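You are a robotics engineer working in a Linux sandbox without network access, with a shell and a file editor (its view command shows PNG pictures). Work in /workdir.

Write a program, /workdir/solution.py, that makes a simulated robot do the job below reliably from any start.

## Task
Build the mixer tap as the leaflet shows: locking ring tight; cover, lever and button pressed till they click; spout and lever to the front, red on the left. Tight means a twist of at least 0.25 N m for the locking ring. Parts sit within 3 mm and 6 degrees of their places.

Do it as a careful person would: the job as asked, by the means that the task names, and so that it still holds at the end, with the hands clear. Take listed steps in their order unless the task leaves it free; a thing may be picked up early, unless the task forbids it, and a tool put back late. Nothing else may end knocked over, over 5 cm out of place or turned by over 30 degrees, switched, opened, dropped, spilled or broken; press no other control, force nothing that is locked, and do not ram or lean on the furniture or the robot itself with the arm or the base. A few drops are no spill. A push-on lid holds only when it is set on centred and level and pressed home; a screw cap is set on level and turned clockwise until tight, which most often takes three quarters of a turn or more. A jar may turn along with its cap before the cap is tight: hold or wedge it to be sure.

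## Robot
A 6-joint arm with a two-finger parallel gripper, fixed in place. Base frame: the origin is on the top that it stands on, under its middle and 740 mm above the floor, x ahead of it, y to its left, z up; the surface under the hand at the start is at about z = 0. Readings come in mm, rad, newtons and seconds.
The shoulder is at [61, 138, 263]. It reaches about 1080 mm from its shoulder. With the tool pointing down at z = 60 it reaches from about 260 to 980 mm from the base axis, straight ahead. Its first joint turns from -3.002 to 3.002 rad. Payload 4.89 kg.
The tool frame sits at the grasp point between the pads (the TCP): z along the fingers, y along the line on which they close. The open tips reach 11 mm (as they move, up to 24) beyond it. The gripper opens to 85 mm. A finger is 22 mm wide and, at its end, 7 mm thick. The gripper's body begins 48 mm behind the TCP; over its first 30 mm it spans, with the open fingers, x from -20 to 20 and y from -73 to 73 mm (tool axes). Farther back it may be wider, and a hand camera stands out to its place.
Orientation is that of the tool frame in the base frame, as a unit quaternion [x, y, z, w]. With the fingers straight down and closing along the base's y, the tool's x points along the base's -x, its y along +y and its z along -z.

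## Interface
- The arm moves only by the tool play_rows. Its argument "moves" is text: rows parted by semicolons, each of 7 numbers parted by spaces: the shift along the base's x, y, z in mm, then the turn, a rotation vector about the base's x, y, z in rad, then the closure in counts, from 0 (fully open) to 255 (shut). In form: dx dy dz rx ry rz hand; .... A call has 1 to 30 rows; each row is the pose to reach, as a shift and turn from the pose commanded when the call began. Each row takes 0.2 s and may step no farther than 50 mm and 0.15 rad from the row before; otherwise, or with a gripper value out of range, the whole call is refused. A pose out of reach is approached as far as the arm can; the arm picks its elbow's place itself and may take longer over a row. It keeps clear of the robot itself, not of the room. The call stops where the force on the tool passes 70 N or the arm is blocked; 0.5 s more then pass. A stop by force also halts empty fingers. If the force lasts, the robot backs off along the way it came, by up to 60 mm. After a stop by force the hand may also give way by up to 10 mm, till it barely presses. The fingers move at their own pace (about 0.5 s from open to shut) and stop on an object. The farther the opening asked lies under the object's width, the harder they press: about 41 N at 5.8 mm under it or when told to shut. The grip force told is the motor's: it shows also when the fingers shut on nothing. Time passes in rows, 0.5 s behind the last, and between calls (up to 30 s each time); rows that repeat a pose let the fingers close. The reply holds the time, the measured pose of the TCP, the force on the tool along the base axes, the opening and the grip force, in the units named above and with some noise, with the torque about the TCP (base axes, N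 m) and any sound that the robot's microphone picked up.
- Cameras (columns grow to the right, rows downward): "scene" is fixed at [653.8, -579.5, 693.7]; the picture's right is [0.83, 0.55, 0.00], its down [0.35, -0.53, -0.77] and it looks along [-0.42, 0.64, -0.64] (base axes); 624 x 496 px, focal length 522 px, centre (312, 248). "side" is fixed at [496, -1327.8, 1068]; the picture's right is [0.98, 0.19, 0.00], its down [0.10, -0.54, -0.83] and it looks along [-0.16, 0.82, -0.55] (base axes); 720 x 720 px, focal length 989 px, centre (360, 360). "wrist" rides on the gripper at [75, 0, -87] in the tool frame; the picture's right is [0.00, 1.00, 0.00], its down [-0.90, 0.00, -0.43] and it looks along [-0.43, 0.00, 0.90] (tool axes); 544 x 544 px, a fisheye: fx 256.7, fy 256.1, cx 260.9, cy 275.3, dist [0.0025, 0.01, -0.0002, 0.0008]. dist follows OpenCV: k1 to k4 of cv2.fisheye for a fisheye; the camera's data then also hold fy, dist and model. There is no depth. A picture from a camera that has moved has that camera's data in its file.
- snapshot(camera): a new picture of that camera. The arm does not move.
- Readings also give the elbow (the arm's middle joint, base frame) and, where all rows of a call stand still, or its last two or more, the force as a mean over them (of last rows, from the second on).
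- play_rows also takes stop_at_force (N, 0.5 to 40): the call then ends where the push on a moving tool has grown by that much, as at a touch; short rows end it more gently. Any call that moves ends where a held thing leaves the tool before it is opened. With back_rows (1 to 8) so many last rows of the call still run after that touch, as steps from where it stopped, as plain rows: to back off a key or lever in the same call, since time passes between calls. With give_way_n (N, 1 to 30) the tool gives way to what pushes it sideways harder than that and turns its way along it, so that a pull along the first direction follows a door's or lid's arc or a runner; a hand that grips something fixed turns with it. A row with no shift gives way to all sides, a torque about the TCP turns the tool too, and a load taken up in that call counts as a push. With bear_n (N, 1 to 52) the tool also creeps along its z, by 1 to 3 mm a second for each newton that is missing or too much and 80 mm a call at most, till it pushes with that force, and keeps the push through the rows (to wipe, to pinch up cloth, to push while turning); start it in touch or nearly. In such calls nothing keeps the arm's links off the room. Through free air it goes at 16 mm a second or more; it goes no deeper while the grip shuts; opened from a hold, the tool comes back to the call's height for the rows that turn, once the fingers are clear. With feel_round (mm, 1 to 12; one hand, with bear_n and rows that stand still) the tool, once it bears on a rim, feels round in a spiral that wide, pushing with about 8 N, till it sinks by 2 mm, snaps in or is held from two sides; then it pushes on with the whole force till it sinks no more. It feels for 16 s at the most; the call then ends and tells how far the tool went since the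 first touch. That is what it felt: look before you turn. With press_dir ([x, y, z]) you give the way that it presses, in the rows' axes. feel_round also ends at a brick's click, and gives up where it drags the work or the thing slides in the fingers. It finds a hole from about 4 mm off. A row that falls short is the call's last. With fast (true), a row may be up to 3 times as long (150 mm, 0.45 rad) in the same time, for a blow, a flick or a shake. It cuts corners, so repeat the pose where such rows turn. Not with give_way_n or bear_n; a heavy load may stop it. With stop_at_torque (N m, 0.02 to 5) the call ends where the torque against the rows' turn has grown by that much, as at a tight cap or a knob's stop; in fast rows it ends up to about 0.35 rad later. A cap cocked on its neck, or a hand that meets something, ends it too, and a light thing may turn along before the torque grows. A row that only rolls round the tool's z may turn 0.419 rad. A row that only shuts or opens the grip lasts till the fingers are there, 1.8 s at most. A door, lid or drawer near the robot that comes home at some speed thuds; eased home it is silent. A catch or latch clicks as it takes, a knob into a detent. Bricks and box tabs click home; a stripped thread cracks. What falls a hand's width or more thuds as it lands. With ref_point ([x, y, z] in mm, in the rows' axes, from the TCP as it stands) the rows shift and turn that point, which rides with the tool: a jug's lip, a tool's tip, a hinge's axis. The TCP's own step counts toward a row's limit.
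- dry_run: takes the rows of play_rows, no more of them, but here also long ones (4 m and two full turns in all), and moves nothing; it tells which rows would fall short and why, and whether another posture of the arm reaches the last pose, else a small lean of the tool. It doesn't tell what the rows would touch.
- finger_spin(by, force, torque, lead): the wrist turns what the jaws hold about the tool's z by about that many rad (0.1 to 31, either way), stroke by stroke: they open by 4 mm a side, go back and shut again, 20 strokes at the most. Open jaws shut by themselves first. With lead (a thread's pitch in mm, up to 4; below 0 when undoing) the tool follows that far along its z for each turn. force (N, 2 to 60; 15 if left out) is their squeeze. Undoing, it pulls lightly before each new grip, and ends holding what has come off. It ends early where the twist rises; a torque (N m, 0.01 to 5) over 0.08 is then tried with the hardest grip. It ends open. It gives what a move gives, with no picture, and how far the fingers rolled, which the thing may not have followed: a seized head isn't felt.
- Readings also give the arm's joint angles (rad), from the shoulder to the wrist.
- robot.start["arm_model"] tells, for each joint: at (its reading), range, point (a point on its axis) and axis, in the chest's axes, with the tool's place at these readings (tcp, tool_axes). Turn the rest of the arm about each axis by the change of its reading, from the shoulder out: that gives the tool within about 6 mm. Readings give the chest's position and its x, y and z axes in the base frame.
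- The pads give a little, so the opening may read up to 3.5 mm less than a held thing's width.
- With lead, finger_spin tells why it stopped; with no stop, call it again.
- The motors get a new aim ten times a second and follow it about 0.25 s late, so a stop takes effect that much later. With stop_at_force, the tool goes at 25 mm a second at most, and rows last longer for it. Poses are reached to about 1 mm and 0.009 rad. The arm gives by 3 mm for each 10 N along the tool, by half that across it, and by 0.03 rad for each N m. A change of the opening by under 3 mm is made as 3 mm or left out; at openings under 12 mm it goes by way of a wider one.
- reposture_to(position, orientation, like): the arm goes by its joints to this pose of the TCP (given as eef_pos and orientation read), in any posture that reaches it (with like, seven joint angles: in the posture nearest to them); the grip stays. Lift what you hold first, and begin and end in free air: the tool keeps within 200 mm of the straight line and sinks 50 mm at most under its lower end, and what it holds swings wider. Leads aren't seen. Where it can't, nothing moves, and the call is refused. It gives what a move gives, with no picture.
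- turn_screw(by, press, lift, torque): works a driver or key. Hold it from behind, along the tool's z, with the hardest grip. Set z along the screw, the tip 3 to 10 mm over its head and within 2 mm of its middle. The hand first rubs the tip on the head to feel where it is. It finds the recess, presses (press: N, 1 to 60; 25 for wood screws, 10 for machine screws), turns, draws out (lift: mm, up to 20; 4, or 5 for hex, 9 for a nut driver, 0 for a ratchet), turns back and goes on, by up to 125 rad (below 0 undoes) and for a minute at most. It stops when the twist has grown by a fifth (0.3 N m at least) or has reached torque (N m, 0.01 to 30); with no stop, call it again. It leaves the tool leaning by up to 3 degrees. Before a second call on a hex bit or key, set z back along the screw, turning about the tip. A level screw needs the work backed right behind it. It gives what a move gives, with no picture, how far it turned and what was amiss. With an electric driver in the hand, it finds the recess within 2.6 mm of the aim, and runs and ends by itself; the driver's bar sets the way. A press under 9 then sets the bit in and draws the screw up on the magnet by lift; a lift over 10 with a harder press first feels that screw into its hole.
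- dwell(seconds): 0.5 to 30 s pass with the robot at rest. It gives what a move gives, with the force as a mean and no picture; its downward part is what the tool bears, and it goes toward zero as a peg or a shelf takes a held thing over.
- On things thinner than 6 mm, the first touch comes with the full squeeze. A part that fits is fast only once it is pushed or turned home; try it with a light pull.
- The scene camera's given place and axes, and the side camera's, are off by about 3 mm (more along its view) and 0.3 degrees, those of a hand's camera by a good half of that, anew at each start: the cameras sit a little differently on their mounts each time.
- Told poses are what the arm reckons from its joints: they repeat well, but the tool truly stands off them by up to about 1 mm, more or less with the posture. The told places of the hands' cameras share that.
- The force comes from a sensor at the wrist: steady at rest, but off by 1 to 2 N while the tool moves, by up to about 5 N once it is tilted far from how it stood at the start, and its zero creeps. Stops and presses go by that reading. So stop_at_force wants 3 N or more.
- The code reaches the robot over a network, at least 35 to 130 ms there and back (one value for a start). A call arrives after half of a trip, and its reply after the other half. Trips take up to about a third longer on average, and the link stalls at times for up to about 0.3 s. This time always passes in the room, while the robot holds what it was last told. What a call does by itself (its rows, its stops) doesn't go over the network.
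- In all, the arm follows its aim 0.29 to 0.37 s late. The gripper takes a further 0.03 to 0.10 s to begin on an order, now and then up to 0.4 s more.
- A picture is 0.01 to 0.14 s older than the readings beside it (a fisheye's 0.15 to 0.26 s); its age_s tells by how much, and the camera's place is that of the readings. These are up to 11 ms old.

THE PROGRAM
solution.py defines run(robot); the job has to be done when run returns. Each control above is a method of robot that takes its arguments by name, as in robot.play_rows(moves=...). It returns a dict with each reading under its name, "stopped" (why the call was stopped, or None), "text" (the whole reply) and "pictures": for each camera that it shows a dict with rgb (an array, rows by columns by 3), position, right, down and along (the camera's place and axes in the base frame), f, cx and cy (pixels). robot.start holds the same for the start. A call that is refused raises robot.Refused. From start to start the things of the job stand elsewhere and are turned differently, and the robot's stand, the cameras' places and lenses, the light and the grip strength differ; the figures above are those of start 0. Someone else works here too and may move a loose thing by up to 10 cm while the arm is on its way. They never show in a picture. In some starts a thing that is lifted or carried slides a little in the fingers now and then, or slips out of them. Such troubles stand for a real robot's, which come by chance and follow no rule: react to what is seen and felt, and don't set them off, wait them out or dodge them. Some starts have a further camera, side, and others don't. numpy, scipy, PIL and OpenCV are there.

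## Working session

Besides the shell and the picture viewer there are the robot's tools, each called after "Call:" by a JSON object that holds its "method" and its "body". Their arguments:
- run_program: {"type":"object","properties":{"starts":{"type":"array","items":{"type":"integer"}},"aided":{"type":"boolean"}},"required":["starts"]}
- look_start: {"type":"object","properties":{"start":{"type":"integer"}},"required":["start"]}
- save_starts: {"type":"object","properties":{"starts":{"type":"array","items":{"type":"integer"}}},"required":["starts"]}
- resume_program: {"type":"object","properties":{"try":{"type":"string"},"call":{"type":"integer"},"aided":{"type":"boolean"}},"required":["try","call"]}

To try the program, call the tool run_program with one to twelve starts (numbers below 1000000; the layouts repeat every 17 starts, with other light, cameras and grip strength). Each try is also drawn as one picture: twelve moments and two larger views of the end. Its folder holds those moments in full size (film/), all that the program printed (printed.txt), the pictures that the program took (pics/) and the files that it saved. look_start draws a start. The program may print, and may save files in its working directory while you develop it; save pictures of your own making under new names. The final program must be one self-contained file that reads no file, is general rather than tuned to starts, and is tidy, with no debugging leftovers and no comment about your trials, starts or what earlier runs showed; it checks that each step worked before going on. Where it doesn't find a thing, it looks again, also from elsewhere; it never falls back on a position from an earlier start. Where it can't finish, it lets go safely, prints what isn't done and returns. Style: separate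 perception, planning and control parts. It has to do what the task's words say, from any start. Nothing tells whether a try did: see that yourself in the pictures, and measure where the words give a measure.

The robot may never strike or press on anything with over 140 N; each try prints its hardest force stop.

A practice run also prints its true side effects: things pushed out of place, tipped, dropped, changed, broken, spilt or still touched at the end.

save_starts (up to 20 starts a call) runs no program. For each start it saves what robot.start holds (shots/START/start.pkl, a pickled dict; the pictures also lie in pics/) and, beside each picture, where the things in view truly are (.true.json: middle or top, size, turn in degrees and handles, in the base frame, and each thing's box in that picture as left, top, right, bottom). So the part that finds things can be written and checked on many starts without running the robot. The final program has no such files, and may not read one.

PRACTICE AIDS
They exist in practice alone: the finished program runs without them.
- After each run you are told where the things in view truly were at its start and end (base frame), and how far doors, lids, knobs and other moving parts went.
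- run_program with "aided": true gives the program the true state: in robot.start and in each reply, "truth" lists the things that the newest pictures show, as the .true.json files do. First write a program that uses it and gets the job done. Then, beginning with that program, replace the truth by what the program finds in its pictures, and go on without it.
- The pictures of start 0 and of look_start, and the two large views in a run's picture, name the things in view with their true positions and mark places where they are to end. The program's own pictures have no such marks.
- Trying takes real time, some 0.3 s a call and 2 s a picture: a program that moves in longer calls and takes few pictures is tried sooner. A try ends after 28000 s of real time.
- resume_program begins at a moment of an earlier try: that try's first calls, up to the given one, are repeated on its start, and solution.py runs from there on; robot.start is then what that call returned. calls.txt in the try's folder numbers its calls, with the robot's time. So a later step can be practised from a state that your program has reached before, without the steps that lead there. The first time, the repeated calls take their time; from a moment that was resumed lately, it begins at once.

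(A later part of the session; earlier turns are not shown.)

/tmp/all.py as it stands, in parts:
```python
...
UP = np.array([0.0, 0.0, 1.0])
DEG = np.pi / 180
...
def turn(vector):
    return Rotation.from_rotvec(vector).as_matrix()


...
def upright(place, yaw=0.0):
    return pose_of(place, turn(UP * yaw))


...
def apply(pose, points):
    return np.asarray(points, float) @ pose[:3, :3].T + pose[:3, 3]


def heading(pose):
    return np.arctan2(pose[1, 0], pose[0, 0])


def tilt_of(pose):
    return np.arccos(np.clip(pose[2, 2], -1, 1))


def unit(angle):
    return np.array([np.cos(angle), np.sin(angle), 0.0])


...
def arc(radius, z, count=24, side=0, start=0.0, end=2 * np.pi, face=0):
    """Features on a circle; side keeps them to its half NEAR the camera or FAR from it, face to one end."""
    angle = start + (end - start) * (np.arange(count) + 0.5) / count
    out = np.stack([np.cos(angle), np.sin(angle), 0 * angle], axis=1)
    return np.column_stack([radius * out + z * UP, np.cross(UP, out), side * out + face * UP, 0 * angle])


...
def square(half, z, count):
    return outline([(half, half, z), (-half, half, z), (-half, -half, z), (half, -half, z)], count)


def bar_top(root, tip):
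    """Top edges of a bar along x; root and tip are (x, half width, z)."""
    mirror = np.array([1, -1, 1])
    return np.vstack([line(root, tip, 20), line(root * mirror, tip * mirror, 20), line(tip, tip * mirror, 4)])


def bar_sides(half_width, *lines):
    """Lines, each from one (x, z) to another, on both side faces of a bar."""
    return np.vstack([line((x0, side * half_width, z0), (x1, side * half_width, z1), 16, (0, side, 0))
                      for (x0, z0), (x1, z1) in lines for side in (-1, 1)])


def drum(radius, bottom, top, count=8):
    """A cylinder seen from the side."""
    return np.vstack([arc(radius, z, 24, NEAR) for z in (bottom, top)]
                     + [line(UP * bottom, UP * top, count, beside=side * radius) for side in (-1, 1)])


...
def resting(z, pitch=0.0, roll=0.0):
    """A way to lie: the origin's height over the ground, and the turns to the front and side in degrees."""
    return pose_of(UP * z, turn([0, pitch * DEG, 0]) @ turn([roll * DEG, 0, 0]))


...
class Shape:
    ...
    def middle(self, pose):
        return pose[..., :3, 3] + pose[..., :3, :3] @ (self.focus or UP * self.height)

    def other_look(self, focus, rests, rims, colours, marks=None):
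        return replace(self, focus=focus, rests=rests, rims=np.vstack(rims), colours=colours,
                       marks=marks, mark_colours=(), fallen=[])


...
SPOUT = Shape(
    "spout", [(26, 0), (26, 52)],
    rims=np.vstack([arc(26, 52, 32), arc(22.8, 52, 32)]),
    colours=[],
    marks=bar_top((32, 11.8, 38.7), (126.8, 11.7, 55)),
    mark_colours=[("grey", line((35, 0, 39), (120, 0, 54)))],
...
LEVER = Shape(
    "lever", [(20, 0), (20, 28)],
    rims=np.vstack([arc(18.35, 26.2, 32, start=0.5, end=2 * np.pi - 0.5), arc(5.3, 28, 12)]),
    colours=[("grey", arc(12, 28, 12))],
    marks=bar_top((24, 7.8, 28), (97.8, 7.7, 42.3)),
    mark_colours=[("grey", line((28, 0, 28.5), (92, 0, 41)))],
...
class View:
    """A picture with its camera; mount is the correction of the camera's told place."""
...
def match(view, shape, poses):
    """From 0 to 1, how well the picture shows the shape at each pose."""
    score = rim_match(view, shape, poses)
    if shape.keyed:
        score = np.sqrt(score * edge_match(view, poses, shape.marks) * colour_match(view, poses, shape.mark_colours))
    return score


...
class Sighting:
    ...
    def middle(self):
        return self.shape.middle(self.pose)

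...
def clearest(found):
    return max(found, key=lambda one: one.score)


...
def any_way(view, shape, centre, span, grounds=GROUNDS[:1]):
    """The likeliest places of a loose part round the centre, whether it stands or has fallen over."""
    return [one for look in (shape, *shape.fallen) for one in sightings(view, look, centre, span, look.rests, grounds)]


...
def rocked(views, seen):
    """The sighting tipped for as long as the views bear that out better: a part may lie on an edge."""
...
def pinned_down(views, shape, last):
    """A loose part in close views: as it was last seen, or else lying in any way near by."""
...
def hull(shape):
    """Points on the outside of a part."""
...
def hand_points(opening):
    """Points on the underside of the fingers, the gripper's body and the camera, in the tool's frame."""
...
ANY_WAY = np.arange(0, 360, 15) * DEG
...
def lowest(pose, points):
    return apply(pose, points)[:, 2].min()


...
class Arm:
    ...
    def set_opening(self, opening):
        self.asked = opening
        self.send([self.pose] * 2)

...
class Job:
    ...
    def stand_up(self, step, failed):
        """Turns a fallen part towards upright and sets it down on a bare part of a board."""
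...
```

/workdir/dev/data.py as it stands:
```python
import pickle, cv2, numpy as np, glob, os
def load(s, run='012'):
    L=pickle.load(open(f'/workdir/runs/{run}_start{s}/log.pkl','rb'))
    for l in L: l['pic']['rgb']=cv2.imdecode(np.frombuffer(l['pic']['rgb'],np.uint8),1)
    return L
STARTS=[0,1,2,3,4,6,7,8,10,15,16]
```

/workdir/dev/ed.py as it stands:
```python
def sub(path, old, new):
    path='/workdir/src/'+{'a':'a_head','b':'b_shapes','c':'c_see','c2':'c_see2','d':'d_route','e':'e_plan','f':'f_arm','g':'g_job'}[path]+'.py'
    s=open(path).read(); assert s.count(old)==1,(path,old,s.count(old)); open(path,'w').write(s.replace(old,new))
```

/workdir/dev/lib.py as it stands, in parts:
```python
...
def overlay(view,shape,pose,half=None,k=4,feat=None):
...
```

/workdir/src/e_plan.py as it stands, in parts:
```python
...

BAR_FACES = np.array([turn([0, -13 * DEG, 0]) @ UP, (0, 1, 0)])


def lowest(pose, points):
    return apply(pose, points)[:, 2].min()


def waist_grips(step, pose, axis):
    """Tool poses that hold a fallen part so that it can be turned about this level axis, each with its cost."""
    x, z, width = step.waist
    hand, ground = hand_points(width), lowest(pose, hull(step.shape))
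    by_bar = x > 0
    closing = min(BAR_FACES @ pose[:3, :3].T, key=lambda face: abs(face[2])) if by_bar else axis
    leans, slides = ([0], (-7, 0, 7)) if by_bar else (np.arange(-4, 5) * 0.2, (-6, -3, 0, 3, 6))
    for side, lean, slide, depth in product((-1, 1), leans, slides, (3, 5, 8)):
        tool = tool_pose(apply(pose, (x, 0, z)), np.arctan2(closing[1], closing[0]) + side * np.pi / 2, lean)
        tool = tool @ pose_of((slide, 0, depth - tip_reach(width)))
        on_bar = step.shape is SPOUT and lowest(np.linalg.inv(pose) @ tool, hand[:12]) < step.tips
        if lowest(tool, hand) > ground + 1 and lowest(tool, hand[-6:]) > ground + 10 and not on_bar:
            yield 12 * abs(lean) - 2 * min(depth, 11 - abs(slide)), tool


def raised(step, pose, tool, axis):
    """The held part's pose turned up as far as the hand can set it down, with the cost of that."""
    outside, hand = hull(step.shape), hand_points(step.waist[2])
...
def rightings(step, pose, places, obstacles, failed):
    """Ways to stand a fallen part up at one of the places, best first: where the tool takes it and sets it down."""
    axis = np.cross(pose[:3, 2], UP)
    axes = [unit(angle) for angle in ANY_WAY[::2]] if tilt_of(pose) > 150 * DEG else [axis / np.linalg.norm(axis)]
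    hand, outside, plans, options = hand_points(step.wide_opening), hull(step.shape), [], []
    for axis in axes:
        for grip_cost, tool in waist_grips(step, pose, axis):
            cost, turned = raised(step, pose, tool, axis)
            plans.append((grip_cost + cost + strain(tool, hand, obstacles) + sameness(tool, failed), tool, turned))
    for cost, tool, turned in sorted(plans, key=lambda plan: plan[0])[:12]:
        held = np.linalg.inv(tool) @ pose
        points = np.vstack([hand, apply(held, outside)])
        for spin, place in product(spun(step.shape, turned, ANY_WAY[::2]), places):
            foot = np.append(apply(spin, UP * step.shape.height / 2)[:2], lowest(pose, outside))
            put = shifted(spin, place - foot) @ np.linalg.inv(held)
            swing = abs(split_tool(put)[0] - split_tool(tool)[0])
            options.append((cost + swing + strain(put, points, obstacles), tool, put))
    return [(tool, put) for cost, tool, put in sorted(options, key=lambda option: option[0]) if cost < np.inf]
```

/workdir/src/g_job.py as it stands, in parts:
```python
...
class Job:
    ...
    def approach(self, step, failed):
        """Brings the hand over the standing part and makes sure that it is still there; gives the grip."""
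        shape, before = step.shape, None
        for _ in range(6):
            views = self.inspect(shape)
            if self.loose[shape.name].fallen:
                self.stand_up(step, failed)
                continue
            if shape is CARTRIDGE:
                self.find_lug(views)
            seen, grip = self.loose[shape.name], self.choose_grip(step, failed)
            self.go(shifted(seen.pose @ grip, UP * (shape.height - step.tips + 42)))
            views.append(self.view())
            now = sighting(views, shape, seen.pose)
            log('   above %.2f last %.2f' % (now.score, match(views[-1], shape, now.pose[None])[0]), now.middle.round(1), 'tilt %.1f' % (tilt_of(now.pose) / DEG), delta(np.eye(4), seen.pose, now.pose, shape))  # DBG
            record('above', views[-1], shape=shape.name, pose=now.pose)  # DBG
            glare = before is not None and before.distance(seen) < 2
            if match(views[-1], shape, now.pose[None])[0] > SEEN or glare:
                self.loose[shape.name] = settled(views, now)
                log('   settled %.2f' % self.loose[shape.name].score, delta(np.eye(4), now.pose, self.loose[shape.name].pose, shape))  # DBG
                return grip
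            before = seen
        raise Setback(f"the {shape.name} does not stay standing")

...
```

```bash
cd /workdir && sed -n 330,600p src/g_job.py; cat dev/lib.py dev/w5.py exp/res.py dev/ed.py
```

```text
                arm.bear(9, feel_round=5)
            self.loose[self.load.shape.name] = self.source
        elif self.load:
            self.lost_at = [(self.source.pose[:3, 3] + arm.pose[:3, 3]) / 2, arm.pose[:3, 3], self.source.pose[:3, 3]]
        self.load = None
        arm.set_opening(min(arm.width + 12, 85))
        self.back_out(15.0)

    # ---- putting it on the tap

    def line_up(self, step, slid_across):
        """Brings the held part over the tap, by pictures of both; gives the tool's pose at the release."""
        for _ in range(4):
            self.go(over_tap(step, self.load.pose, self.body, self.stack_height() + 18))
            self.check_load(step)
            view, held = self.view(), self.load.pose
            moved = self.track_body(view)
            slide = np.cross(held[:3, 2], (0, 1, 0)) if slid_across else -held[:3, 2]
            self.load = in_hand(view, step.shape, self.arm.measured, held, step.pads, slide)
            if self.load.score < 0.3:
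                self.load.pose = held
                raise Setback(f"the {step.shape.name} has turned in the fingers")
            if moved < 10 and np.linalg.norm(turn_between(held, self.load.pose)) < 12 * DEG:
                break
        return over_tap(step, self.load.pose, self.body, step.release)

    def feed(self, step, goal):
        """Lowers the held part towards the goal, feeling for the way in; tells how far short it stays."""
        arm = self.arm
        arm.follow([shifted(goal, UP * (step.entry - step.release + 22))], 12.0)
        arm.follow([shifted(goal, UP * (step.entry - step.release + 6))], 8.0)
        log('   aim off', (arm.measured - goal)[:2, 3].round(2), 'goal z %.1f' % goal[2, 3])  # DBG
        slides_down = step.shape is SLIP_RING
        free = arm.lower(goal[2, 3] - (0 if slides_down else 11), 6, 2.5)
        log('   lowered gap %.1f' % (arm.z - goal[2, 3]))  # DBG
        if free and not slides_down and not arm.clicked:
            raise Setback(f"the {step.shape.name} has not met the tap")
        for reach, near_enough in ((3, max(HOME, step.release - step.seat)), (5, step.engaged)):
            self.check_load(step)
            if not free and not arm.clicked and arm.z > goal[2, 3] + near_enough:
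                arm.bear(12, feel_round=reach)
                log('   felt gap %.1f' % (arm.z - goal[2, 3]))  # DBG
        self.check_load(step)
        return 0.0 if arm.clicked else arm.z - goal[2, 3]

    def put_on(self, step):
        """Sets the held part on the tap and lets go of it there."""
        slid_across = False
        for _ in range(3):
            gap = self.feed(step, self.line_up(step, slid_across))
            if gap < step.engaged:
                self.arm.set_opening(step.opening)
                self.load, self.lost_at = None, [self.body[:3, 3]]
                return
            # Where the part stands on the rim, its height is known, so the next picture tells the rest.
            miss = gap - (step.entry - step.release)
            slid_across = abs(miss) < 8
            if slid_across:
                self.load.pose = self.load.pose @ pose_of(-UP * miss)
            self.back_out()
        raise Setback(f"the {step.shape.name} does not go on")

    # ---- making it fast

    def touch_top(self, step):
        """Sets the fingertips on the part's top; tells how far above its place that is."""
        arm = self.arm
        height = step.seat + step.shape.height + tip_reach(step.spread)
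        over = tool_pose((*self.body[:2, 3], height + 14), heading(arm.pose))
        arm.rise(over[2, 3])
        arm.asked = step.spread
        arm.settle(over)
        arm.set_opening(step.spread)
        arm.lower(height - 6, 5, 2.0)
        log('   top gap %.1f' % (arm.z - height))  # DBG
        return arm.z - height

    def is_fast(self, step):
        """Tries the part with a light pull."""
        arm, grip = self.arm, self.seat_of(step) @ grip_on(step, 0, 0)
        self.back_out()
        arm.set_opening(step.opening)
        self.go(grip)
        arm.set_opening(step.width - 10)
        fast = not arm.send(in_steps(grip, [shifted(grip, UP * 5)], 0.4), stop_at_force=4) and "pop" not in arm.heard
        arm.adopt_measured()
        arm.set_opening(step.opening)
        log('   fast', fast)  # DBG
        return fast

    def press(self, step):
        """Presses the part home with the fingertips, unless it has clicked already."""
        arm = self.arm
        if step.clicks and arm.clicked:
            return
        gap = self.touch_top(step)
        if step.clicks:
            for force in (32, 45):
                if not arm.clicked and gap < 2 * HOME:
                    arm.bear(force, rows=12)
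            log('   pressed, clicks', int(arm.clicked))  # DBG
            home = arm.clicked or gap < HOME and self.is_fast(step)
        else:
            if gap > HOME:
                arm.bear(12)
                gap = self.touch_top(step)
            home = gap < HOME
        if not home:
            self.lost_at = []
            self.loose[step.shape.name] = Sighting(step.shape, shifted(self.seat_of(step), UP * gap), 1.0)
            raise Setback(f"the {step.shape.name} is not home")

    def tighten(self, step):
        """Starts the locking ring on its thread and screws it down till it is tight."""
        arm = self.arm
        for _ in range(3):
            grip = self.body @ pose_of(UP * step.release) @ grip_on(step, 0, 0)
            arm.set_opening(step.opening)
            arm.settle(grip)
            arm.set_opening(step.width - 10)
            arm.bear(6, spin=1.5, stop_at_torque=0.4)
            arm.set_opening(step.opening)
            arm.settle(grip)
            turned, tight = 0.0, False
            while not tight and turned < 40:
                angle, tight = arm.spin(25, TIGHT, THREAD_LEAD)
                turned += max(angle, 5)
            arm.set_opening(step.opening)
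            log('   rolled %.1f' % turned, tight)  # DBG
            if self.touch_top(step) < HOME and tight:
                return
            self.look_at_tap(step.entry + step.shape.height + 45)
            if tight:
                arm.set_opening(step.opening)
                arm.settle(grip)
                arm.spin(-turned - 3, 2 * TIGHT, -THREAD_LEAD)
        raise GiveUp("the locking ring does not get tight")

    # ---- looking the tap over

    def look_at_tap(self, height, yaw=0.0):
        self.back_out(15.0)
        self.arm.asked = 85
        self.go(self.body @ tool_pose((0, 0, height), yaw))
        view = self.view()
        self.track_body(view)
        record('seated', view, shape=self.built[-1].shape.name if self.built else 'tap body', body=self.body)  # DBG
        return view

    def side_views(self, height):
        """Pictures of the tap from two sides, where the lever doesn't hide the spout."""
        yaws = [yaw * DEG for yaw in (90, -90, 45, -45)]
        yaws = [yaw for yaw in yaws if abs(split_tool(self.body @ tool_pose((0, 0, 0), yaw))[0]) < ROLL_LIMIT]
        return [self.look_at_tap(height, yaw) for yaw in yaws[:2]]

    def is_in_place(self, step):
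        """Looks for a part that has left the hand over the tap; tells whether it is in its place."""
        if not any(np.linalg.norm((place - self.body[:3, 3])[:2]) < 70 for place in self.lost_at):
            return False
        views = self.side_views(max(step.entry, self.stack_height()) + step.shape.height + 45)
        seen = on_tap(views, step.shape, self.seat_of(step), self.stack_height() + 4)
        log('   on tap %.2f' % seen.score, delta(self.body, self.seat_of(step), seen.pose, step.shape))  # DBG
        home = seen.score > SEEN and sits_right(step, np.linalg.inv(self.body) @ seen.pose)
        if seen.score > FAINT:
            self.lost_at = []
            if not home:
                self.loose[step.shape.name] = seen
        return home

    def swings(self, steps):
        """How far these parts are turned from their places; infinite for what can't be seen."""
        views, swings = self.side_views(self.stack_height() + 60), {}
        for step in steps:
            finder = spout_on if step.shape is SPOUT else button_on
            seen = clearest(finder(view, self.seat_of(step)) for view in views)
            swings[step] = wrap(heading(seen.pose) - heading(self.body)) if seen.score > SEEN else np.inf
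            log('   swing', step.shape.name, '%.2f %.1f' % (seen.score, wrap(heading(seen.pose) - heading(self.body)) / DEG))  # DBG
        return swings

    def turn_back(self, step, swing):
        """Turns a part that sits on the tap back by this angle."""
        arm = self.arm
        way, (before, during) = way_to_turn(step, self.seat_of(step), swing, step is not self.built[-1])
        arm.asked = before
        self.go(way[0] @ pose_of(-UP * 60))
        if arm.follow(way[:1], 8.0):
            arm.set_opening(during)
            arm.follow(way, 3.0)
        arm.set_opening(before)
        arm.follow([arm.pose @ pose_of(-UP * 60)], 15.0)
        if step.clicks:
            self.press(step)

    def straighten(self, steps, tolerance):
        """Turns these parts on the tap till they face the front; gives the names of those that may not."""
        swings = dict.fromkeys(steps, np.inf)
        for goes_left in (3, 2, 1, 0):
            try:
                swings = self.swings(steps)
                if max(map(abs, swings.values())) < tolerance:
                    break
                for step, swing in swings.items():
                    if goes_left and tolerance <= abs(swing) < np.inf:
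                        self.turn_back(step, swing)
            except Setback as setback:
                self.recover(setback)
        return [step.shape.name for step, swing in swings.items() if abs(swing) > ASKEW]

    # ---- the steps in their order

    def carry_out(self, step):
        failed = []
        for _ in range(TRIES):
            try:
                log('STEP', step.shape.name)  # DBG
                self.arm.clicked = False
                if not self.is_in_place(step):
                    self.take(step, failed)
                    self.put_on(step)
                if step.shape is LOCKING_RING:
                    self.tighten(step)
                elif step.shape is not SLIP_RING:  # the spout's height tells whether that is home
                    self.press(step)
                self.built, self.lost_at = self.built + [step], []
                self.back_out(15.0)
                return
            except Setback as setback:
                self.recover(setback)
        raise GiveUp(f"the {step.shape.name} could not be fitted")

    def recover(self, setback):
        print(f"Trying again: {setback}.")
        log(f"Trying again: {setback}.")  # DBG
        self.let_go()

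    def build(self):
        self.find_body()
        self.survey()
        for step in STEPS:
            self.carry_out(step)
            if step is SPOUT_STEP:
                self.straighten([step], 1.7 * DEG)
        askew = self.straighten([SPOUT_STEP, BUTTON_STEP], 3.3 * DEG)
        if askew:
            raise GiveUp(f"the {' and the '.join(askew)} may sit askew")


def run(robot):
    job = Job(robot)
    try:
        job.build()
        print("The tap is built.")
    except (Setback, GiveUp, robot.Refused) as trouble:
        job.let_go()
        missing = [step.shape.name for step in STEPS if step not in job.built]
        print(f"Stopped: {trouble}. Not done: {', '.join(missing) or 'the last check'}.")
    finally:  # DBG
        import pickle; pickle.dump(RECORD, open('log.pkl', 'wb')); open('log.txt', 'w').write('\n'.join(LOG) + '\n')  # DBG
    job.arm.rise(min(280, ceiling(job.arm.pose[:3, 3])))
import sys,glob
exec(''.join(open(f).read() for f in sorted(glob.glob('/workdir/src/[abc]_*.py'))))
from data import *
from cam import tile
TN={'tap body':(BODY,22.5),'slip ring':(SLIP_RING,0),'swivel spout':(SPOUT,51),'ceramic cartridge':(CARTRIDGE,1.5),'locking ring':(LOCKING_RING,0),'dome cover':(COVER,0),'tap lever':(LEVER,40),'index button':(BUTTON,0)}
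def true_pose(T,n):
    t=T[n];sh,off=TN[n];f=np.radians(t['yaw']-90)
    return upright(np.array(t['centre'])*[1,1,0]-unit(f)*off,f)@(shifted(sh.rests[0],UP*8) if sh is not BODY else np.eye(4))
def overlay(view,shape,pose,half=None,k=4,feat=None):
    P,_,sh=view.facing(pose[None],shape.edges if feat is None else feat);u=view.project(P)[sh]
    c=(u.max(0)+u.min(0))/2; half=half or int(np.ptp(u,axis=0).max()/2+12); k=400/(2*half)
    u0=c-half
    M=np.array([[k,0,-k*u0[0]],[0,k,-k*u0[1]]],float)
    im=cv2.warpAffine(np.clip(view.image*165,0,255).astype(np.uint8),M,(400,400),flags=cv2.INTER_CUBIC)
    for q in (u-u0)*k:
        if np.all(np.abs(q)<5000): cv2.circle(im,(int(round(q[0]*8)),int(round(q[1]*8))),10,(255,0,255),-1,cv2.LINE_AA,3)
    return im
from lib import *
from PIL import Image
seen={}
for f in sorted(glob.glob('/workdir/runs/*/pics/000_wrist.png')+glob.glob('/workdir/shots/*/pics/000_wrist.png')):
    s=f.split('/')[3].split('start')[-1]
    if s in seen: continue
    px=np.array(Image.open(f).convert('RGB'),np.float32)[::3,::3].reshape(-1,3); v=px.max(1); b=px[v>0.6*np.percentile(v,90)]
    sat=np.ptp(b,axis=1)/b.max(1)
    c=np.log((b[:,[0,2]]+1)/(b[:,1:2]+1)); H,xe,ye=np.histogram2d(*c.T,bins=50,range=[[-.5,.5]]*2); i,j=np.unravel_index(cv2.GaussianBlur(H,(0,0),1).argmax(),H.shape)
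    seen[s]=(round(xe[i]+.01,2),round(ye[j]+.01,2),round(float(np.percentile(sat,3)),2),round(float(np.median(sat)),2))
print(len(seen),' '.join('%s:%s/%s/%s/%s'%(k,*v) for k,v in sorted(seen.items(),key=lambda kv:kv[1][0]-kv[1][1])[:5]+sorted(seen.items(),key=lambda kv:kv[1][0]-kv[1][1])[-7:]))
L=load(60,'045')
R=[r for r in L if r['tag'] in('spot','above') and r['shape']=='lever' and r['truth']['tap lever']['tilt']>150]
print(len(R),[r['truth']['tap lever']['centre'] for r in R[:5]],R[0]['truth']['tap lever'])
ims=[overlay(View(r['pic'],r['mount']),LEVER,r['pose']) for r in R[:3]]
Image.fromarray(np.hstack(ims)).save('/workdir/pics/w1.png')
# res.py RUN START FIRST_STEP [extra.py]: solution.py = library + resumed job
import sys,os,glob,re
sys.path.insert(0,'/workdir/dev')
from lib import *
run,s,k=sys.argv[1],int(sys.argv[2]),int(sys.argv[3])
L=load(s,run); mount=L[-1]['mount']
m=re.search(r'^body \[(.*?)\] (\S+)',open(f'/workdir/runs/{run}_start{s}/log.txt').read(),re.M)
body=upright([float(v) for v in m[1].split()],float(m[2])*DEG)
src=''.join(open(f).read() for f in sorted(glob.glob('/workdir/src/[a-z]_*.py')))
extra=open(sys.argv[4]).read() if len(sys.argv)>4 else '''
def work(job):
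    rest=[step for step in STEPS if step not in job.built]
    job.survey()
    for step in rest: job.carry_out(step)
    job.straighten(); print("built")
'''
src+=extra+f'''
OTHER_PLACES=[]; TRIES=8
def run(robot):
    job = Job(robot)
    job.mount=np.array({mount.tolist()}); job.body=np.array({body.tolist()})
    job.fixtures = np.vstack([STAND, leaflet_columns(job.body)]); job.built=STEPS[:{k}]
    try:
        job.back_out()
        work(job)
    except (Setback, GiveUp, robot.Refused) as trouble:
        print('STOP',trouble); job.let_go()
    finally:
        import pickle; pickle.dump(RECORD, open('log.pkl', 'wb')); open('log.txt', 'w').write('\\n'.join(LOG) + '\\n')
'''
open('/workdir/solution.py','w').write(src)
def sub(path, old, new):
    path='/workdir/src/'+{'a':'a_head','b':'b_shapes','c':'c_see','c2':'c_see2','d':'d_route','e':'e_plan','f':'f_arm','g':'g_job'}[path]+'.py'
    s=open(path).read(); assert s.count(old)==1,(path,old,s.count(old)); open(path,'w').write(s.replace(old,new))
```

```bash
cd /workdir/dev && cat > w6.py <<'E'
from lib import *
from PIL import Image
def light(rgb):
    px=np.asarray(rgb,np.float32)[::3,::3].reshape(-1,3); v=px.max(1); return px[v>=0.6*np.percentile(v,90)]
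def old(rgb,cast=1):
    b=light(rgb/cast); g=b[np.ptp(b,axis=1)<0.2*b.max(1)]
    return (np.median(g,axis=0)*cast if len(g) else np.zeros(3)), len(g)
for s in (50,51,52,53,55,57,60):
    rgb=np.array(Image.open(f'/workdir/runs/045_start{s}/pics/000_wrist.png').convert('RGB'),np.float32)
    b=light(rgb); t=np.ptp(b,axis=1)/b.max(1)
    c=np.median(b[t<=np.percentile(t,50)],axis=0)
    out=[]
    if s!=52:
        for r in load(s,'045'):
            o,n=old(np.asarray(r['pic']['rgb'],np.float32),c/c.max()); o2,n2=old(np.asarray(r['pic']['rgb'],np.float32)); out.append([*(o/c),n,*(o2/c),n2])
        out=np.array(out)
        print(s,c,np.percentile(t,[3,25,50,75]).round(2),'\n  ',out.min(0).round(2).tolist(),'\n  ',out.max(0).round(2).tolist())
    else: print(s,c,np.percentile(t,[3,25,50,75]).round(2))
E
python3 w6.py
```

```text
50 [177. 173. 163.] [0.06 0.08 0.1  0.16] 
   [0.9, 0.9, 0.88, 9602.0, 0.9, 0.9, 0.89, 9526.0] 
   [1.15, 1.15, 1.15, 14839.0, 1.15, 1.15, 1.15, 14632.0]
51 [192. 176. 158.] [0.17 0.18 0.19 0.22] 
   [0.82, 0.82, 0.82, 10900.0, 0.86, 0.86, 0.85, 6265.0] 
   [1.05, 1.05, 1.04, 16909.0, 1.07, 1.07, 1.06, 11920.0]
52 [210. 181. 161.] [0.22 0.24 0.25 0.3 ]
53 [218. 207. 190.] [0.11 0.14 0.15 0.18] 
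   [0.8, 0.8, 0.79, 7704.0, 0.8, 0.81, 0.79, 7301.0] 
   [1.01, 1.01, 1.0, 15932.0, 1.02, 1.01, 1.01, 15860.0]
55 [161. 164. 160.] [0.02 0.03 0.03 0.15] 
   [0.86, 0.85, 0.85, 10934.0, 0.86, 0.85, 0.85, 10935.0] 
   [1.06, 1.05, 1.05, 15172.0, 1.06, 1.06, 1.06, 15106.0]
57 [207. 203. 194.] [0.05 0.06 0.07 0.09] 
   [0.79, 0.79, 0.78, 10068.0, 0.79, 0.79, 0.78, 9976.0] 
   [1.0, 1.0, 1.0, 16509.0, 1.0, 1.0, 1.0, 16411.0]
60 [189. 186. 175.] [0.06 0.08 0.09 0.16] 
   [0.81, 0.81, 0.81, 10205.0, 0.81, 0.81, 0.81, 9983.0] 
   [1.11, 1.09, 1.09, 16848.0, 1.11, 1.1, 1.09, 16757.0]
```

```bash
cd /workdir/dev && python3 - <<'E'
from ed import sub
sub('c','''    grey = pixels[(value > 0.6 * np.percentile(value, 90)) & (np.ptp(pixels, axis=1) < 0.2 * value)]
    return image / (np.median(grey, axis=0) if len(grey) > 200 else 160.0).astype(np.float32)
''','''    light = pixels[value >= 0.6 * np.percentile(value, 90)]
    tint = np.ptp(light, axis=1) / (light.max(axis=1) + 1)
    grey = light[tint <= max(0.2, np.percentile(tint, 15) + 0.07)]
    return image / np.maximum(np.median(grey, axis=0), 1)
''')
sub('g','''        arm.set_opening(max(width - 10, 0))
        if abs(arm.width - width) > tolerance:''','''        arm.set_opening(width - 2)
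        arm.set_opening(max(width - 10, 0))
        if abs(arm.width - width) > tolerance:''')
E
grep -n -B12 -A3 'force' /workdir/runs/045_start55/log.txt | grep -v '^--' | cut -c1-220 | sed -n 1,40p
cat > w7.py <<'E'
from lib import *
from PIL import Image
L=load(60,'045')
R=[r for r in L if r['tag'] in('spot','above','survey') and r['shape']=='lever' and r['truth']['tap lever']['tilt']>100]
for r in R: print(r['tag'],r['truth']['tap lever']['centre'],r['truth']['tap lever']['tilt'],r['truth']['tap lever']['yaw'])
print(R[0]['truth']['tap lever'])
E
python3 w7.py | uniq -c; grep -n -E 'STEP|Trying|TRUTH|spot|search|stand up|above|grip' /workdir/runs/045_start60/log.txt | sed -n '/STEP lever/,$p' | cut -c1-200 | head -70
```

```text
55-   TRUTH slip ring [336.0, 164.0, 128.0] -> [334.0, 165.0, 39.0] yaw -88.0 -90.0 tilt 0
56-      t76 [160.9 277.4 128.8] F[ 0.  -0.2 -0.1] w85.0 
57-      picture
58-   spot spout 0.72 [182.1 278.5  61.5] tilt 3.9 [0.72, 0.73] [-0.7 -0.4 0.4 | -1.9 -1.8 -0.0]
59-   grip yaw 80 lean 0 room 63.0
60-      t78 [182.  278.3 124.3] F[ 0.  -0.1 -0.1] w85.0 
61-      picture
62-   above 0.72 last 0.71 [182.2 278.5  61.3] tilt 3.6 [0.1 0.1 -0.2 | 0.3 0.4 0.0]
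63-   settled 0.72 [0.1 0.0 -0.1 | 0.5 0.9 0.1]
64-      t80 [181.7 278.1  93.6] F[ 0.4 -0.7  0.2] w65.1 
65-      t82 [181.9 278.3  69.7] F[-0.1 -0.3 -0.1] w65.1 
66-      t83 [182.1 278.6  70.7] F[-0.3 -0.5 -0.4] w65.1 
67:      t85 [182.6 279.   71.3] F[-0.2 -0.7  0.5] w52.6 stops so far: 1, the hardest at 70 N / stopped in row 2: the force on the tool passed its limit at 70 N (the readings are from after the stop); the commanded pose 
68-      t86 [183.9 280.2  74.5] F[ 0.1 -0.2 -3. ] w52.6 stops so far: 1, the hardest at 70 N
69-      t90 [184.3 279.7 156.1] F[ 0.  -0.2 -3.1] w52.6 stops so far: 1, the hardest at 70 N
70-      t92 [335.4 164.6 184.7] F[-0.2  0.2 -3.4] w52.6 stops so far: 1, the hardest at 70 N
      1 survey [419.0, 298.0, 20.0] 165 138.0
      3 spot [419.0, 298.0, 20.0] 165 138.0
      1 above [419.0, 298.0, 20.0] 165 138.0
      2 spot [419.0, 298.0, 20.0] 165 138.0
      1 above [419.0, 298.0, 20.0] 165 138.0
      3 spot [419.0, 298.0, 20.0] 165 138.0
      1 above [419.0, 298.0, 20.0] 165 138.0
      2 spot [419.0, 298.0, 20.0] 165 138.0
      1 above [419.0, 298.0, 20.0] 165 138.0
      2 spot [419.0, 298.0, 20.0] 165 138.0
      1 above [419.0, 298.0, 20.0] 165 138.0
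      2 spot [422.0, 297.0, 19.0] 166 141.0
      1 above [422.0, 297.0, 19.0] 166 141.0
      2 spot [422.0, 297.0, 19.0] 166 141.0
      1 above [422.0, 297.0, 19.0] 166 141.0
      2 spot [430.0, 294.0, 19.0] 167 147.0
      1 above [430.0, 294.0, 19.0] 167 147.0
      2 spot [430.0, 294.0, 19.0] 167 147.0
      1 above [430.0, 294.0, 19.0] 167 147.0
      2 spot [430.0, 294.0, 19.0] 167 147.0
      1 above [430.0, 294.0, 19.0] 167 147.0
      2 spot [430.0, 294.0, 19.0] 167 147.0
      1 above [430.0, 294.0, 19.0] 167 147.0
      2 spot [430.0, 294.0, 19.0] 167 147.0
      1 above [430.0, 294.0, 19.0] 167 147.0
      2 spot [430.0, 294.0, 19.0] 167 147.0
      1 above [430.0, 294.0, 19.0] 167 147.0
      2 spot [430.0, 294.0, 19.0] 167 147.0
      1 above [430.0, 294.0, 19.0] 167 147.0
      2 spot [426.0, 298.0, 18.0] 169 134.0
      1 above [426.0, 298.0, 18.0] 169 134.0
      2 spot [426.0, 298.0, 18.0] 169 134.0
      1 above [426.0, 298.0, 18.0] 169 134.0
      2 spot [426.0, 298.0, 18.0] 169 134.0
      1 above [426.0, 298.0, 18.0] 169 134.0
      1 {'name': 'tap lever', 'centre': [419.0, 298.0, 20.0], 'size': [40.0, 120.0, 43.0], 'yaw': 138.0, 'tilt': 165, 'foot_top_z': [-17.0, 56.0]}
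249:STEP lever
252:   TRUTH dome cover [353.0, 479.0, 180.0] -> [353.0, 480.0, 111.0] yaw 28.0 28.0 tilt 0
255:   spot lever 0.74 [316.4 142.2  36.3] tilt 1.2 [0.74, 0.79] [0.3 -0.8 -2.0 | -0.6 1.1 -0.2]
256:   grip yaw 0 lean 0 room 40.2
259:   above 0.79 last 0.85 [316.3 142.2  36.4] tilt 1.7 [-0.1 -0.0 0.1 | -0.0 0.6 -0.0]
268:Trying again: the arm was stopped on its way.
270:STEP lever
273:   TRUTH tap lever [316.0, 103.0, 30.0] -> [419.0, 298.0, 20.0] yaw -2.0 138.0 tilt 165
283:   search lever [332. 290. 100.] [([443, 325, 45], 6, 0.56), ([447, 328, 36], 0, 0.52)]
288:   spot lever 0.54 [448.8 329.3  32. ] tilt 3.3 [0.6, 0.54] [5.8 3.9 -13.1 | -1.8 -3.9 5.6]
292:   spot lever 0.67 [448.3 327.6  34.3] tilt 12.8 [0.7, 0.52, 0.67] [5.4 2.2 -10.8 | 6.9 -8.1 3.7]
293:   grip yaw -30 lean 0 room -14.7
297:   above 0.51 last 0.35 [448.9 328.6  32. ] tilt 13.7 [0.5 1.0 -2.3 | 0.6 -0.9 -0.2]
302:   spot lever 0.56 [447.8 326.2  39.1] tilt 3.7 [0.56, 0.58] [-0.6 -1.3 4.8 | -8.9 2.2 1.1]
303:   grip yaw -15 lean 0 room -12.9
307:   above 0.55 last 0.25 [448.5 327.5  36.1] tilt 4.6 [0.7 1.2 -3.0 | 1.2 0.9 -0.0]
311:Trying again: the fingers met something beside the lever.
314:STEP lever
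317:   TRUTH leaflet [555.0, 481.0, 133.0] -> [558.0, 482.0, 133.0] yaw -88.0 -88.0 tilt 0
320:   spot lever 0.53 [447.8 325.8  40.6] tilt 3.7 [0.56, 0.53] [-0.6 -1.6 4.4 | -1.4 -1.2 0.1]
324:   spot lever 0.68 [448.7 327.2  35.4] tilt 7.5 [0.68, 0.53, 0.72] [0.2 -0.3 -0.8 | 2.7 -1.6 -0.5]
325:   grip yaw 30 lean 0 room -14.8
330:   above 0.52 last 0.43 [448.5 326.8  33.9] tilt 10.8 [-0.2 -0.3 -1.4 | 3.0 -1.3 -0.2]
334:Trying again: the fingers met something beside the lever.
337:STEP lever
342:   spot lever 0.55 [449.3 328.8  31. ] tilt 3.1 [0.65, 0.55] [0.8 2.0 -2.9 | -7.2 3.0 0.8]
343:   grip yaw -30 lean 0 room -15.4
347:   above 0.55 last 0.21 [449.2 328.6  31.2] tilt 4.8 [-0.1 -0.2 0.2 | 1.7 -0.3 -0.3]
352:   spot lever 0.57 [448.9 328.   34. ] tilt 3.4 [0.64, 0.57] [-0.4 -0.8 3.0 | 0.2 -0.5 0.1]
353:   grip yaw -15 lean 0 room -13.6
357:   above 0.56 last 0.33 [448.6 328.   33.4] tilt 4.8 [-0.3 0.0 -0.6 | 1.5 0.4 -0.1]
368:   TRUTH tap lever [419.0, 298.0, 20.0] -> [309.0, 479.0, 182.0] yaw 138.0 90.0 tilt 163
385:   TRUTH tap lever [309.0, 479.0, 182.0] -> [312.0, 475.0, 171.0] yaw 90.0 94.0 tilt 180
416:Trying again: the lever does not go on.
422:STEP lever
425:   TRUTH tap lever [311.0, 474.0, 172.0] -> [422.0, 297.0, 19.0] yaw 97.0 141.0 tilt 166
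428:   spot lever 0.60 [450.3 328.1  32.7] tilt 3.0 [0.72, 0.6] [1.7 0.1 -0.7 | -1.8 -0.2 2.9]
429:   grip yaw -30 lean 0 room -16.4
433:   above 0.60 last 0.24 [450.5 328.3  31.5] tilt 4.7 [0.2 0.2 -1.3 | 1.7 0.2 -0.3]
438:   spot lever 0.61 [451.  329.1  30.1] tilt 2.3 [0.69, 0.61] [0.7 0.9 -2.7 | -0.8 1.0 0.1]
439:   grip yaw -30 lean 0 room -14.4
443:   above 0.61 last 0.24 [450.9 328.9  30.7] tilt 3.8 [-0.1 -0.1 0.6 | 1.3 1.1 -0.1]
454:   TRUTH tap lever [422.0, 297.0, 19.0] -> [308.0, 480.0, 185.0] yaw 141.0 90.0 tilt 165
471:   TRUTH tap lever [308.0, 480.0, 185.0] -> [308.0, 473.0, 167.0] yaw 90.0 98.0 tilt 175
488:   TRUTH tap lever [308.0, 473.0, 167.0] -> [312.0, 472.0, 169.0] yaw 98.0 99.0 tilt 176
501:Trying again: the lever does not go on.
507:STEP lever
510:   TRUTH tap lever [312.0, 472.0, 169.0] -> [430.0, 294.0, 19.0] yaw 99.0 147.0 tilt 167
513:   spot lever 0.63 [454.4 328.6  32.3] tilt 0.6 [0.66, 0.63] [2.7 -0.6 4.3 | 0.6 -0.1 5.4]
514:   grip yaw 30 lean 0 room -14.5
519:   above 0.63 last 0.26 [454.5 328.6  32.2] tilt 1.6 [0.1 -0.1 -0.0 | 0.9 -0.1 -0.2]
524:   spot lever 0.60 [454.1 329.4  31.1] tilt 1.0 [0.65, 0.6] [-0.3 0.8 -1.1 | -0.4 1.0 0.6]
525:   grip yaw -15 lean 0 room -12.9
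529:   above 0.59 last 0.25 [454.5 328.4  32. ] tilt 1.5 [0.4 -0.9 0.9 | 1.0 -0.2 -0.7]
533:Trying again: the fingers met something beside the lever.
536:STEP lever
541:   spot lever 0.63 [454.5 328.3  32.4] tilt 1.7 [0.66, 0.63] [0.0 -0.1 0.3 | 0.1 0.1 -0.0]
542:   grip yaw 30 lean 0 room -14.6
547:   above 0.63 last 0.28 [454.6 328.5  32.4] tilt 1.9 [0.0 0.2 0.0 | 0.2 0.2 0.0]
552:   spot lever 0.64 [454.3 328.7  32.4] tilt 2.1 [0.64, 0.65] [-0.3 0.3 -0.0 | 0.2 0.5 0.3]
553:   grip yaw 30 lean 0 room -14.2
558:   above 0.63 last 0.32 [454.8 328.5  32.3] tilt 2.7 [0.5 -0.1 -0.0 | 0.8 -0.4 -0.5]
562:Trying again: the fingers met something beside the lever.
565:STEP lever
568:   TRUTH leaflet [562.0, 483.0, 133.0] -> [565.0, 484.0, 133.0] yaw -87.0 -86.0 tilt 0
571:   spot lever 0.64 [454.2 328.4  34. ] tilt 2.0 [0.64, 0.66] [0.2 1.4 -2.0 | 2.0 0.4 0.7]
572:   grip yaw 15 lean 23 room -12.8
577:   above 0.62 last 0.55 [453.4 328.7  34.9] tilt 4.5 [-0.8 0.2 0.9 | 2.5 -0.7 0.3]
581:Trying again: the fingers met something beside the lever.
584:STEP lever
```

```bash
cd /workdir/dev && python3 - <<'E'
from ed import sub
sub('b','''def bar_top(root, tip):
    """Top edges of a bar along x; root and tip are (x, half width, z)."""''','''def bar_face(root, tip):
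    """The edges of the top or underside of a bar along x; root and tip are (x, half width, z)."""''')
sub('b','marks=bar_top((32,','marks=bar_face((32,')
sub('b','marks=bar_top((24,','marks=bar_face((24,')
sub('b','''LEVER.fallen = [LEVER.other_look(
    (40, 0, 24), [resting(20, 6.9, 90), resting(20, 6.9, -90)],
    [bar_sides(8, ((20, 27.6), (99, 43.2)), ((20, 17.1), (99, 38.2)))],
    [("grey", bar_sides(8, ((24, 23.3), (95, 39.5))))], drum(20, 0, 27, 4))]
''','''LEVER.fallen = [
    LEVER.other_look(
        (40, 0, 24), [resting(20, 6.9, 90), resting(20, 6.9, -90)],
        [bar_sides(8, ((20, 27.6), (99, 43.2)), ((20, 17.1), (99, 38.2)))],
        [("grey", bar_sides(8, ((24, 23.3), (95, 39.5))))], drum(20, 0, 27, 4)),
    LEVER.other_look(
        (0, 0, 0), [resting(30.1, 187.4)], [arc(20, 0, 32), square(4.6, 0, 3)],
        [("grey", arc(13, 0, 12))], bar_face((28, 7.8, 19.2), (99, 7.7, 38.2)))]
''')
sub('b','''SPOUT.fallen = [SPOUT.other_look(
    (50, 0, 33), [resting(26, 6.3, 90), resting(26, 6.3, -90)],
    [bar_sides(12, ((25, 37.5), (127, 55)), ((25, 16), (127, 45)))],
    [("grey", bar_sides(12, ((30, 28), (122, 49))))], drum(26, 0, 52, 4))]
''','''SPOUT.fallen = [
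    SPOUT.other_look(
        (50, 0, 33), [resting(26, 6.3, 90), resting(26, 6.3, -90)],
        [bar_sides(12, ((25, 37.5), (127, 55)), ((25, 16), (127, 45)))],
        [("grey", bar_sides(12, ((30, 28), (122, 49))))], drum(26, 0, 52, 4))]
''')
E
cat > w7.py <<'E'
from lib import *
from PIL import Image
import time
L=load(60,'045')
R=[r for r in L if r['tag'] in('spot','above','survey') and r['shape']=='lever' and r['truth']['tap lever']['tilt']>100]
V=[View(r['pic'],r['mount']) for r in R[:5]]
f=any_way(V[0],LEVER,R[0]['place'],200)
f=[rocked([V[0]],o) for o in f]
for o in sorted(f,key=lambda o:-o.score)[:4]: print(o.middle.round(),round(tilt_of(o.pose)/DEG),round(o.score,2))
lead=clearest(f)
for n in (3,4,5):
    s=pinned_down(V[1:n],LEVER,lead); print(n,s.middle.round(1),round(tilt_of(s.pose)/DEG),round(s.score,2),[round(float(match(v,s.shape,s.pose[None])[0]),2) for v in V])
Image.fromarray(np.hstack([overlay(v,s.shape,s.pose) for v in V[1:5]])).save('/workdir/pics/w1.png')
E
python3 w7.py
```

```text
[443. 325.  45.] 6 0.56
[448. 327.  36.] 162 0.54
[447. 328.  36.] 0 0.52
[529. 322.  35.] 0 0.52
3 [449.5 328.3  32. ] 167 0.61 [0.5, 0.73, 0.61, 0.69, 0.58]
4 [449.4 328.1  32.1] 169 0.72 [0.53, 0.74, 0.6, 0.72, 0.57]
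5 [449.5 328.4  31.3] 167 0.62 [0.55, 0.74, 0.62, 0.72, 0.62]
```

View /workdir/pics/w1.png

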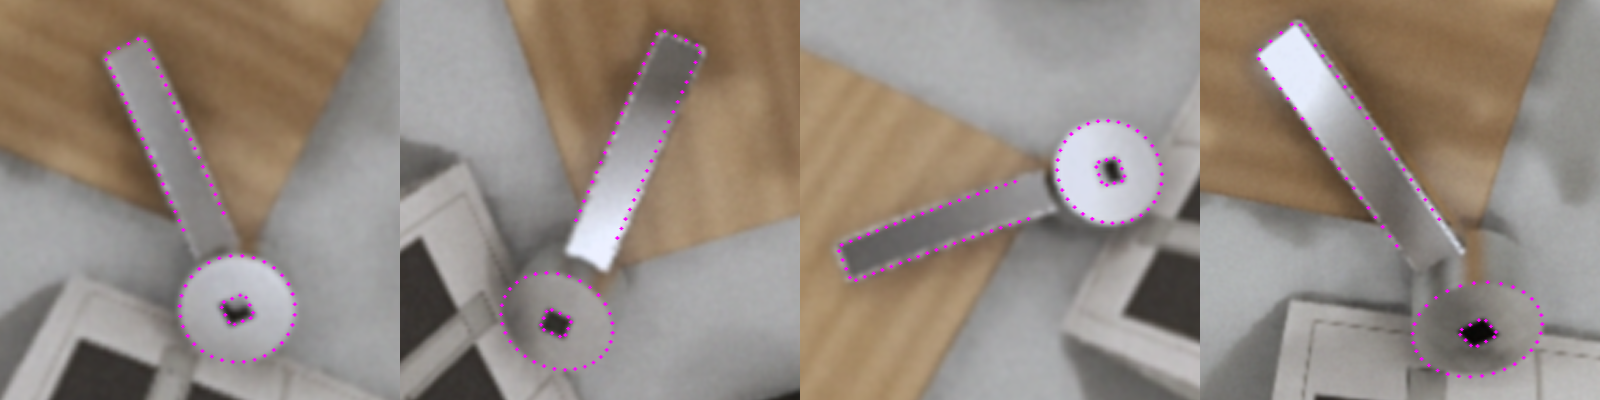

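```bash
cd /workdir/dev && python3 - <<'E'
from ed import sub
sub('e','''def lowest(pose, points):
    return apply(pose, points)[:, 2].min()

''','''def lowest(pose, points):
    return apply(pose, points)[:, 2].min()


def upside_down(pose):
    return tilt_of(pose) > 150 * DEG


def as_it_lies(step, pose):
    """The step with the waist that suits the way its part lies: upside down, the lever is held by its hub."""
    return replace(step, waist=(0, 5, step.width)) if step.shape is LEVER and upside_down(pose) else step


def turning_axes(shape, pose):
    """The level axes about which a fallen part can be turned towards upright."""
    if upside_down(pose):
        return [unit(heading(pose) + angle) for angle in ((0, np.pi) if shape.bar_tip else ANY_WAY[::2])]
    axis = np.cross(pose[:3, 2], UP)
    return [axis / np.linalg.norm(axis)]

''')
sub('e','''        on_bar = step.shape is SPOUT and lowest(np.linalg.inv(pose) @ tool, hand[:12]) < step.tips
''','''        fingers = apply(np.linalg.inv(pose) @ tool, hand[:12])[:, 2]
        on_bar = step.shape.bar_tip and not by_bar and fingers.min() < bar_top and fingers.max() > bar_bottom
''')
sub('e','''    by_bar = x > 0
''','''    by_bar, (bar_bottom, bar_top) = x > 0, BAR_ROOTS.get(step.shape, (0, 0))
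''')
sub('e','''step.shape.bar_tip and not by_bar and fingers.min()''','''not by_bar and fingers.min()''')
sub('e','''BAR_ROOTS.get(step.shape, (0, 0))''','''BAR_ROOTS.get(step.shape, (np.inf, np.inf))''')
sub('e','''BAR_FACES = np.array([turn([0, -13 * DEG, 0]) @ UP, (0, 1, 0)])
''','''BAR_FACES = np.array([turn([0, -13 * DEG, 0]) @ UP, (0, 1, 0)])
BAR_ROOTS = {SPOUT: (14, 41), LEVER: (16, 29)}  # the heights between which a bar is in a finger's way
''')
sub('e','''    axis = np.cross(pose[:3, 2], UP)
    axes = [unit(angle) for angle in ANY_WAY[::2]] if tilt_of(pose) > 150 * DEG else [axis / np.linalg.norm(axis)]
    hand, outside, plans, options = hand_points(step.wide_opening), hull(step.shape), [], []
    for axis in axes:
''','''    hand, outside, plans, options = hand_points(step.wide_opening), hull(step.shape), [], []
    for axis in turning_axes(step.shape, pose):
''')
sub('g','''                self.stand_up(step, failed)
''','''                self.stand_up(as_it_lies(step, self.loose[shape.name].pose), failed)
''')
E
cd /workdir; grep -n 'lever' runs/045_start60/printed.txt | head -3; grep -n -B8 -A3 -m1 'arm was stopped on its way' runs/045_start60/log.txt | cut -c1-200; sed -n 1,3p runs/045_start60/calls.txt; grep -n -m3 -i 'thud\|left the' runs/045_start60/calls.txt | cut -c1-200; ls exp; wc -l runs/045_start60/calls.txt
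```

```text
3:Trying again: the fingers met something beside the lever.
4:Trying again: the fingers met something beside the lever.
5:Trying again: the lever does not go on.
260-   settled 0.78 [-0.0 0.1 -0.4 | 1.0 -1.3 0.3]
261-      t373 [316.1 142.5  71.2] F[0.1 0.6 0.6] w52.4 
262-      t376 [316.5 142.5  37.5] F[-0.3  0.7  0.8] w52.4 
263-      t377 [316.5 142.7  38.5] F[0.  0.5 0.9] w52.4 
264-      t379 [316.3 142.7  38.8] F[-0.9  0.6  0.9] w39.4 
265-      t380 [315.9 142.3  40.4] F[ 0.   0.3 -0.5] w39.4 
266-      t382 [316.3 141.8  85.1] F[-0.5  0.4 -1. ] w39.4 
267-      t385 [348.7 438.  191.5] F[-1.1  0.1  0.4] w29.2 stopped in row 14: the held thing left the tool; the commanded pose is now the measured one
268:Trying again: the arm was stopped on its way.
269-      t387 [348.7 438.  191.5] F[-0.8  0.2  0.7] w41.1 
270-STEP lever
271-      t390 [352.1 479.  220.2] F[-0.2  0.4  0.6] w85.3 
1 1.1 s play_rows
2 1.2 s snapshot
3 2.1 s dry_run
drop.py
drop2.py
e1.py
e2.py
mk.sh
res.py
swing.py
topple.py
topple2.py
twist.py
774 runs/045_start60/calls.txt
```

```bash
cd /workdir; awk '$2>380 && $2<392' runs/045_start60/calls.txt; sed -i 's/job.straighten(); print("built")/print(job.straighten([SPOUT_STEP, BUTTON_STEP], 3.3*DEG), "built")/' exp/res.py; python3 exp/res.py 045 60 5 && python3 -c "import ast;ast.parse(open('solution.py').read())"
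```

```text
219 382.0 s play_rows
220 385.3 s play_rows
221 386.6 s play_rows
222 389.6 s play_rows
223 389.7 s snapshot
```

Call:
{"method": "resume_program", "body": {"try": "045_start60", "call": 221, "aided": true}}

```text
start 60: the program ran to its end; ended at 1062 s after 280 calls; force stops 0; side effects: none; picture: runs/046_start60/film.png
truly, at the start (base frame, mm): slip ring middle [231.0, 856.0, 19.0], turned -104.0 degrees; swivel spout middle [281.0, 714.0, 35.0], turned -104.0 degrees; ceramic cartridge middle [227.0, 793.0, 44.0], turned -13.0 degrees; locking ring middle [389.0, 302.0, 21.0], turned 99.0 degrees; dome cover middle [397.0, 90.0, 23.0], turned 17.0 degrees; tap lever middle [316.0, 103.0, 30.0], turned -2.0 degrees; index button middle [405.0, 180.0, 16.0], turned 143.0 degrees; lever board middle [309.0, 200.0, 11.0], turned -92.0 degrees; leaflet middle [554.0, 481.0, 133.0], turned -89.0 degrees
truly, at the end (base frame, mm): slip ring middle [354.0, 479.0, 39.0], turned 162.0 degrees; swivel spout middle [303.0, 480.0, 70.0], turned -91.0 degrees; ceramic cartridge middle [352.0, 479.0, 111.0], turned -90.0 degrees; locking ring middle [353.0, 480.0, 108.0], turned 55.0 degrees; dome cover middle [353.0, 480.0, 111.0], turned 28.0 degrees; tap lever middle [314.0, 478.0, 153.0], turned -88.0 degrees; index button middle [354.0, 479.0, 160.0], turned -89.0 degrees; tap body middle [331.0, 480.0, 53.0], turned -90.0 degrees; leaflet middle [561.0, 484.0, 133.0], turned -87.0 degrees; lever board middle [309.0, 200.0, 11.0], turned -92.0 degrees; spout board middle [274.0, 778.0, 19.0], turned -104.0 degrees
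Trying again: the fingers met something beside the lever.
Trying again: the fingers met something beside the lever.
[] built
```

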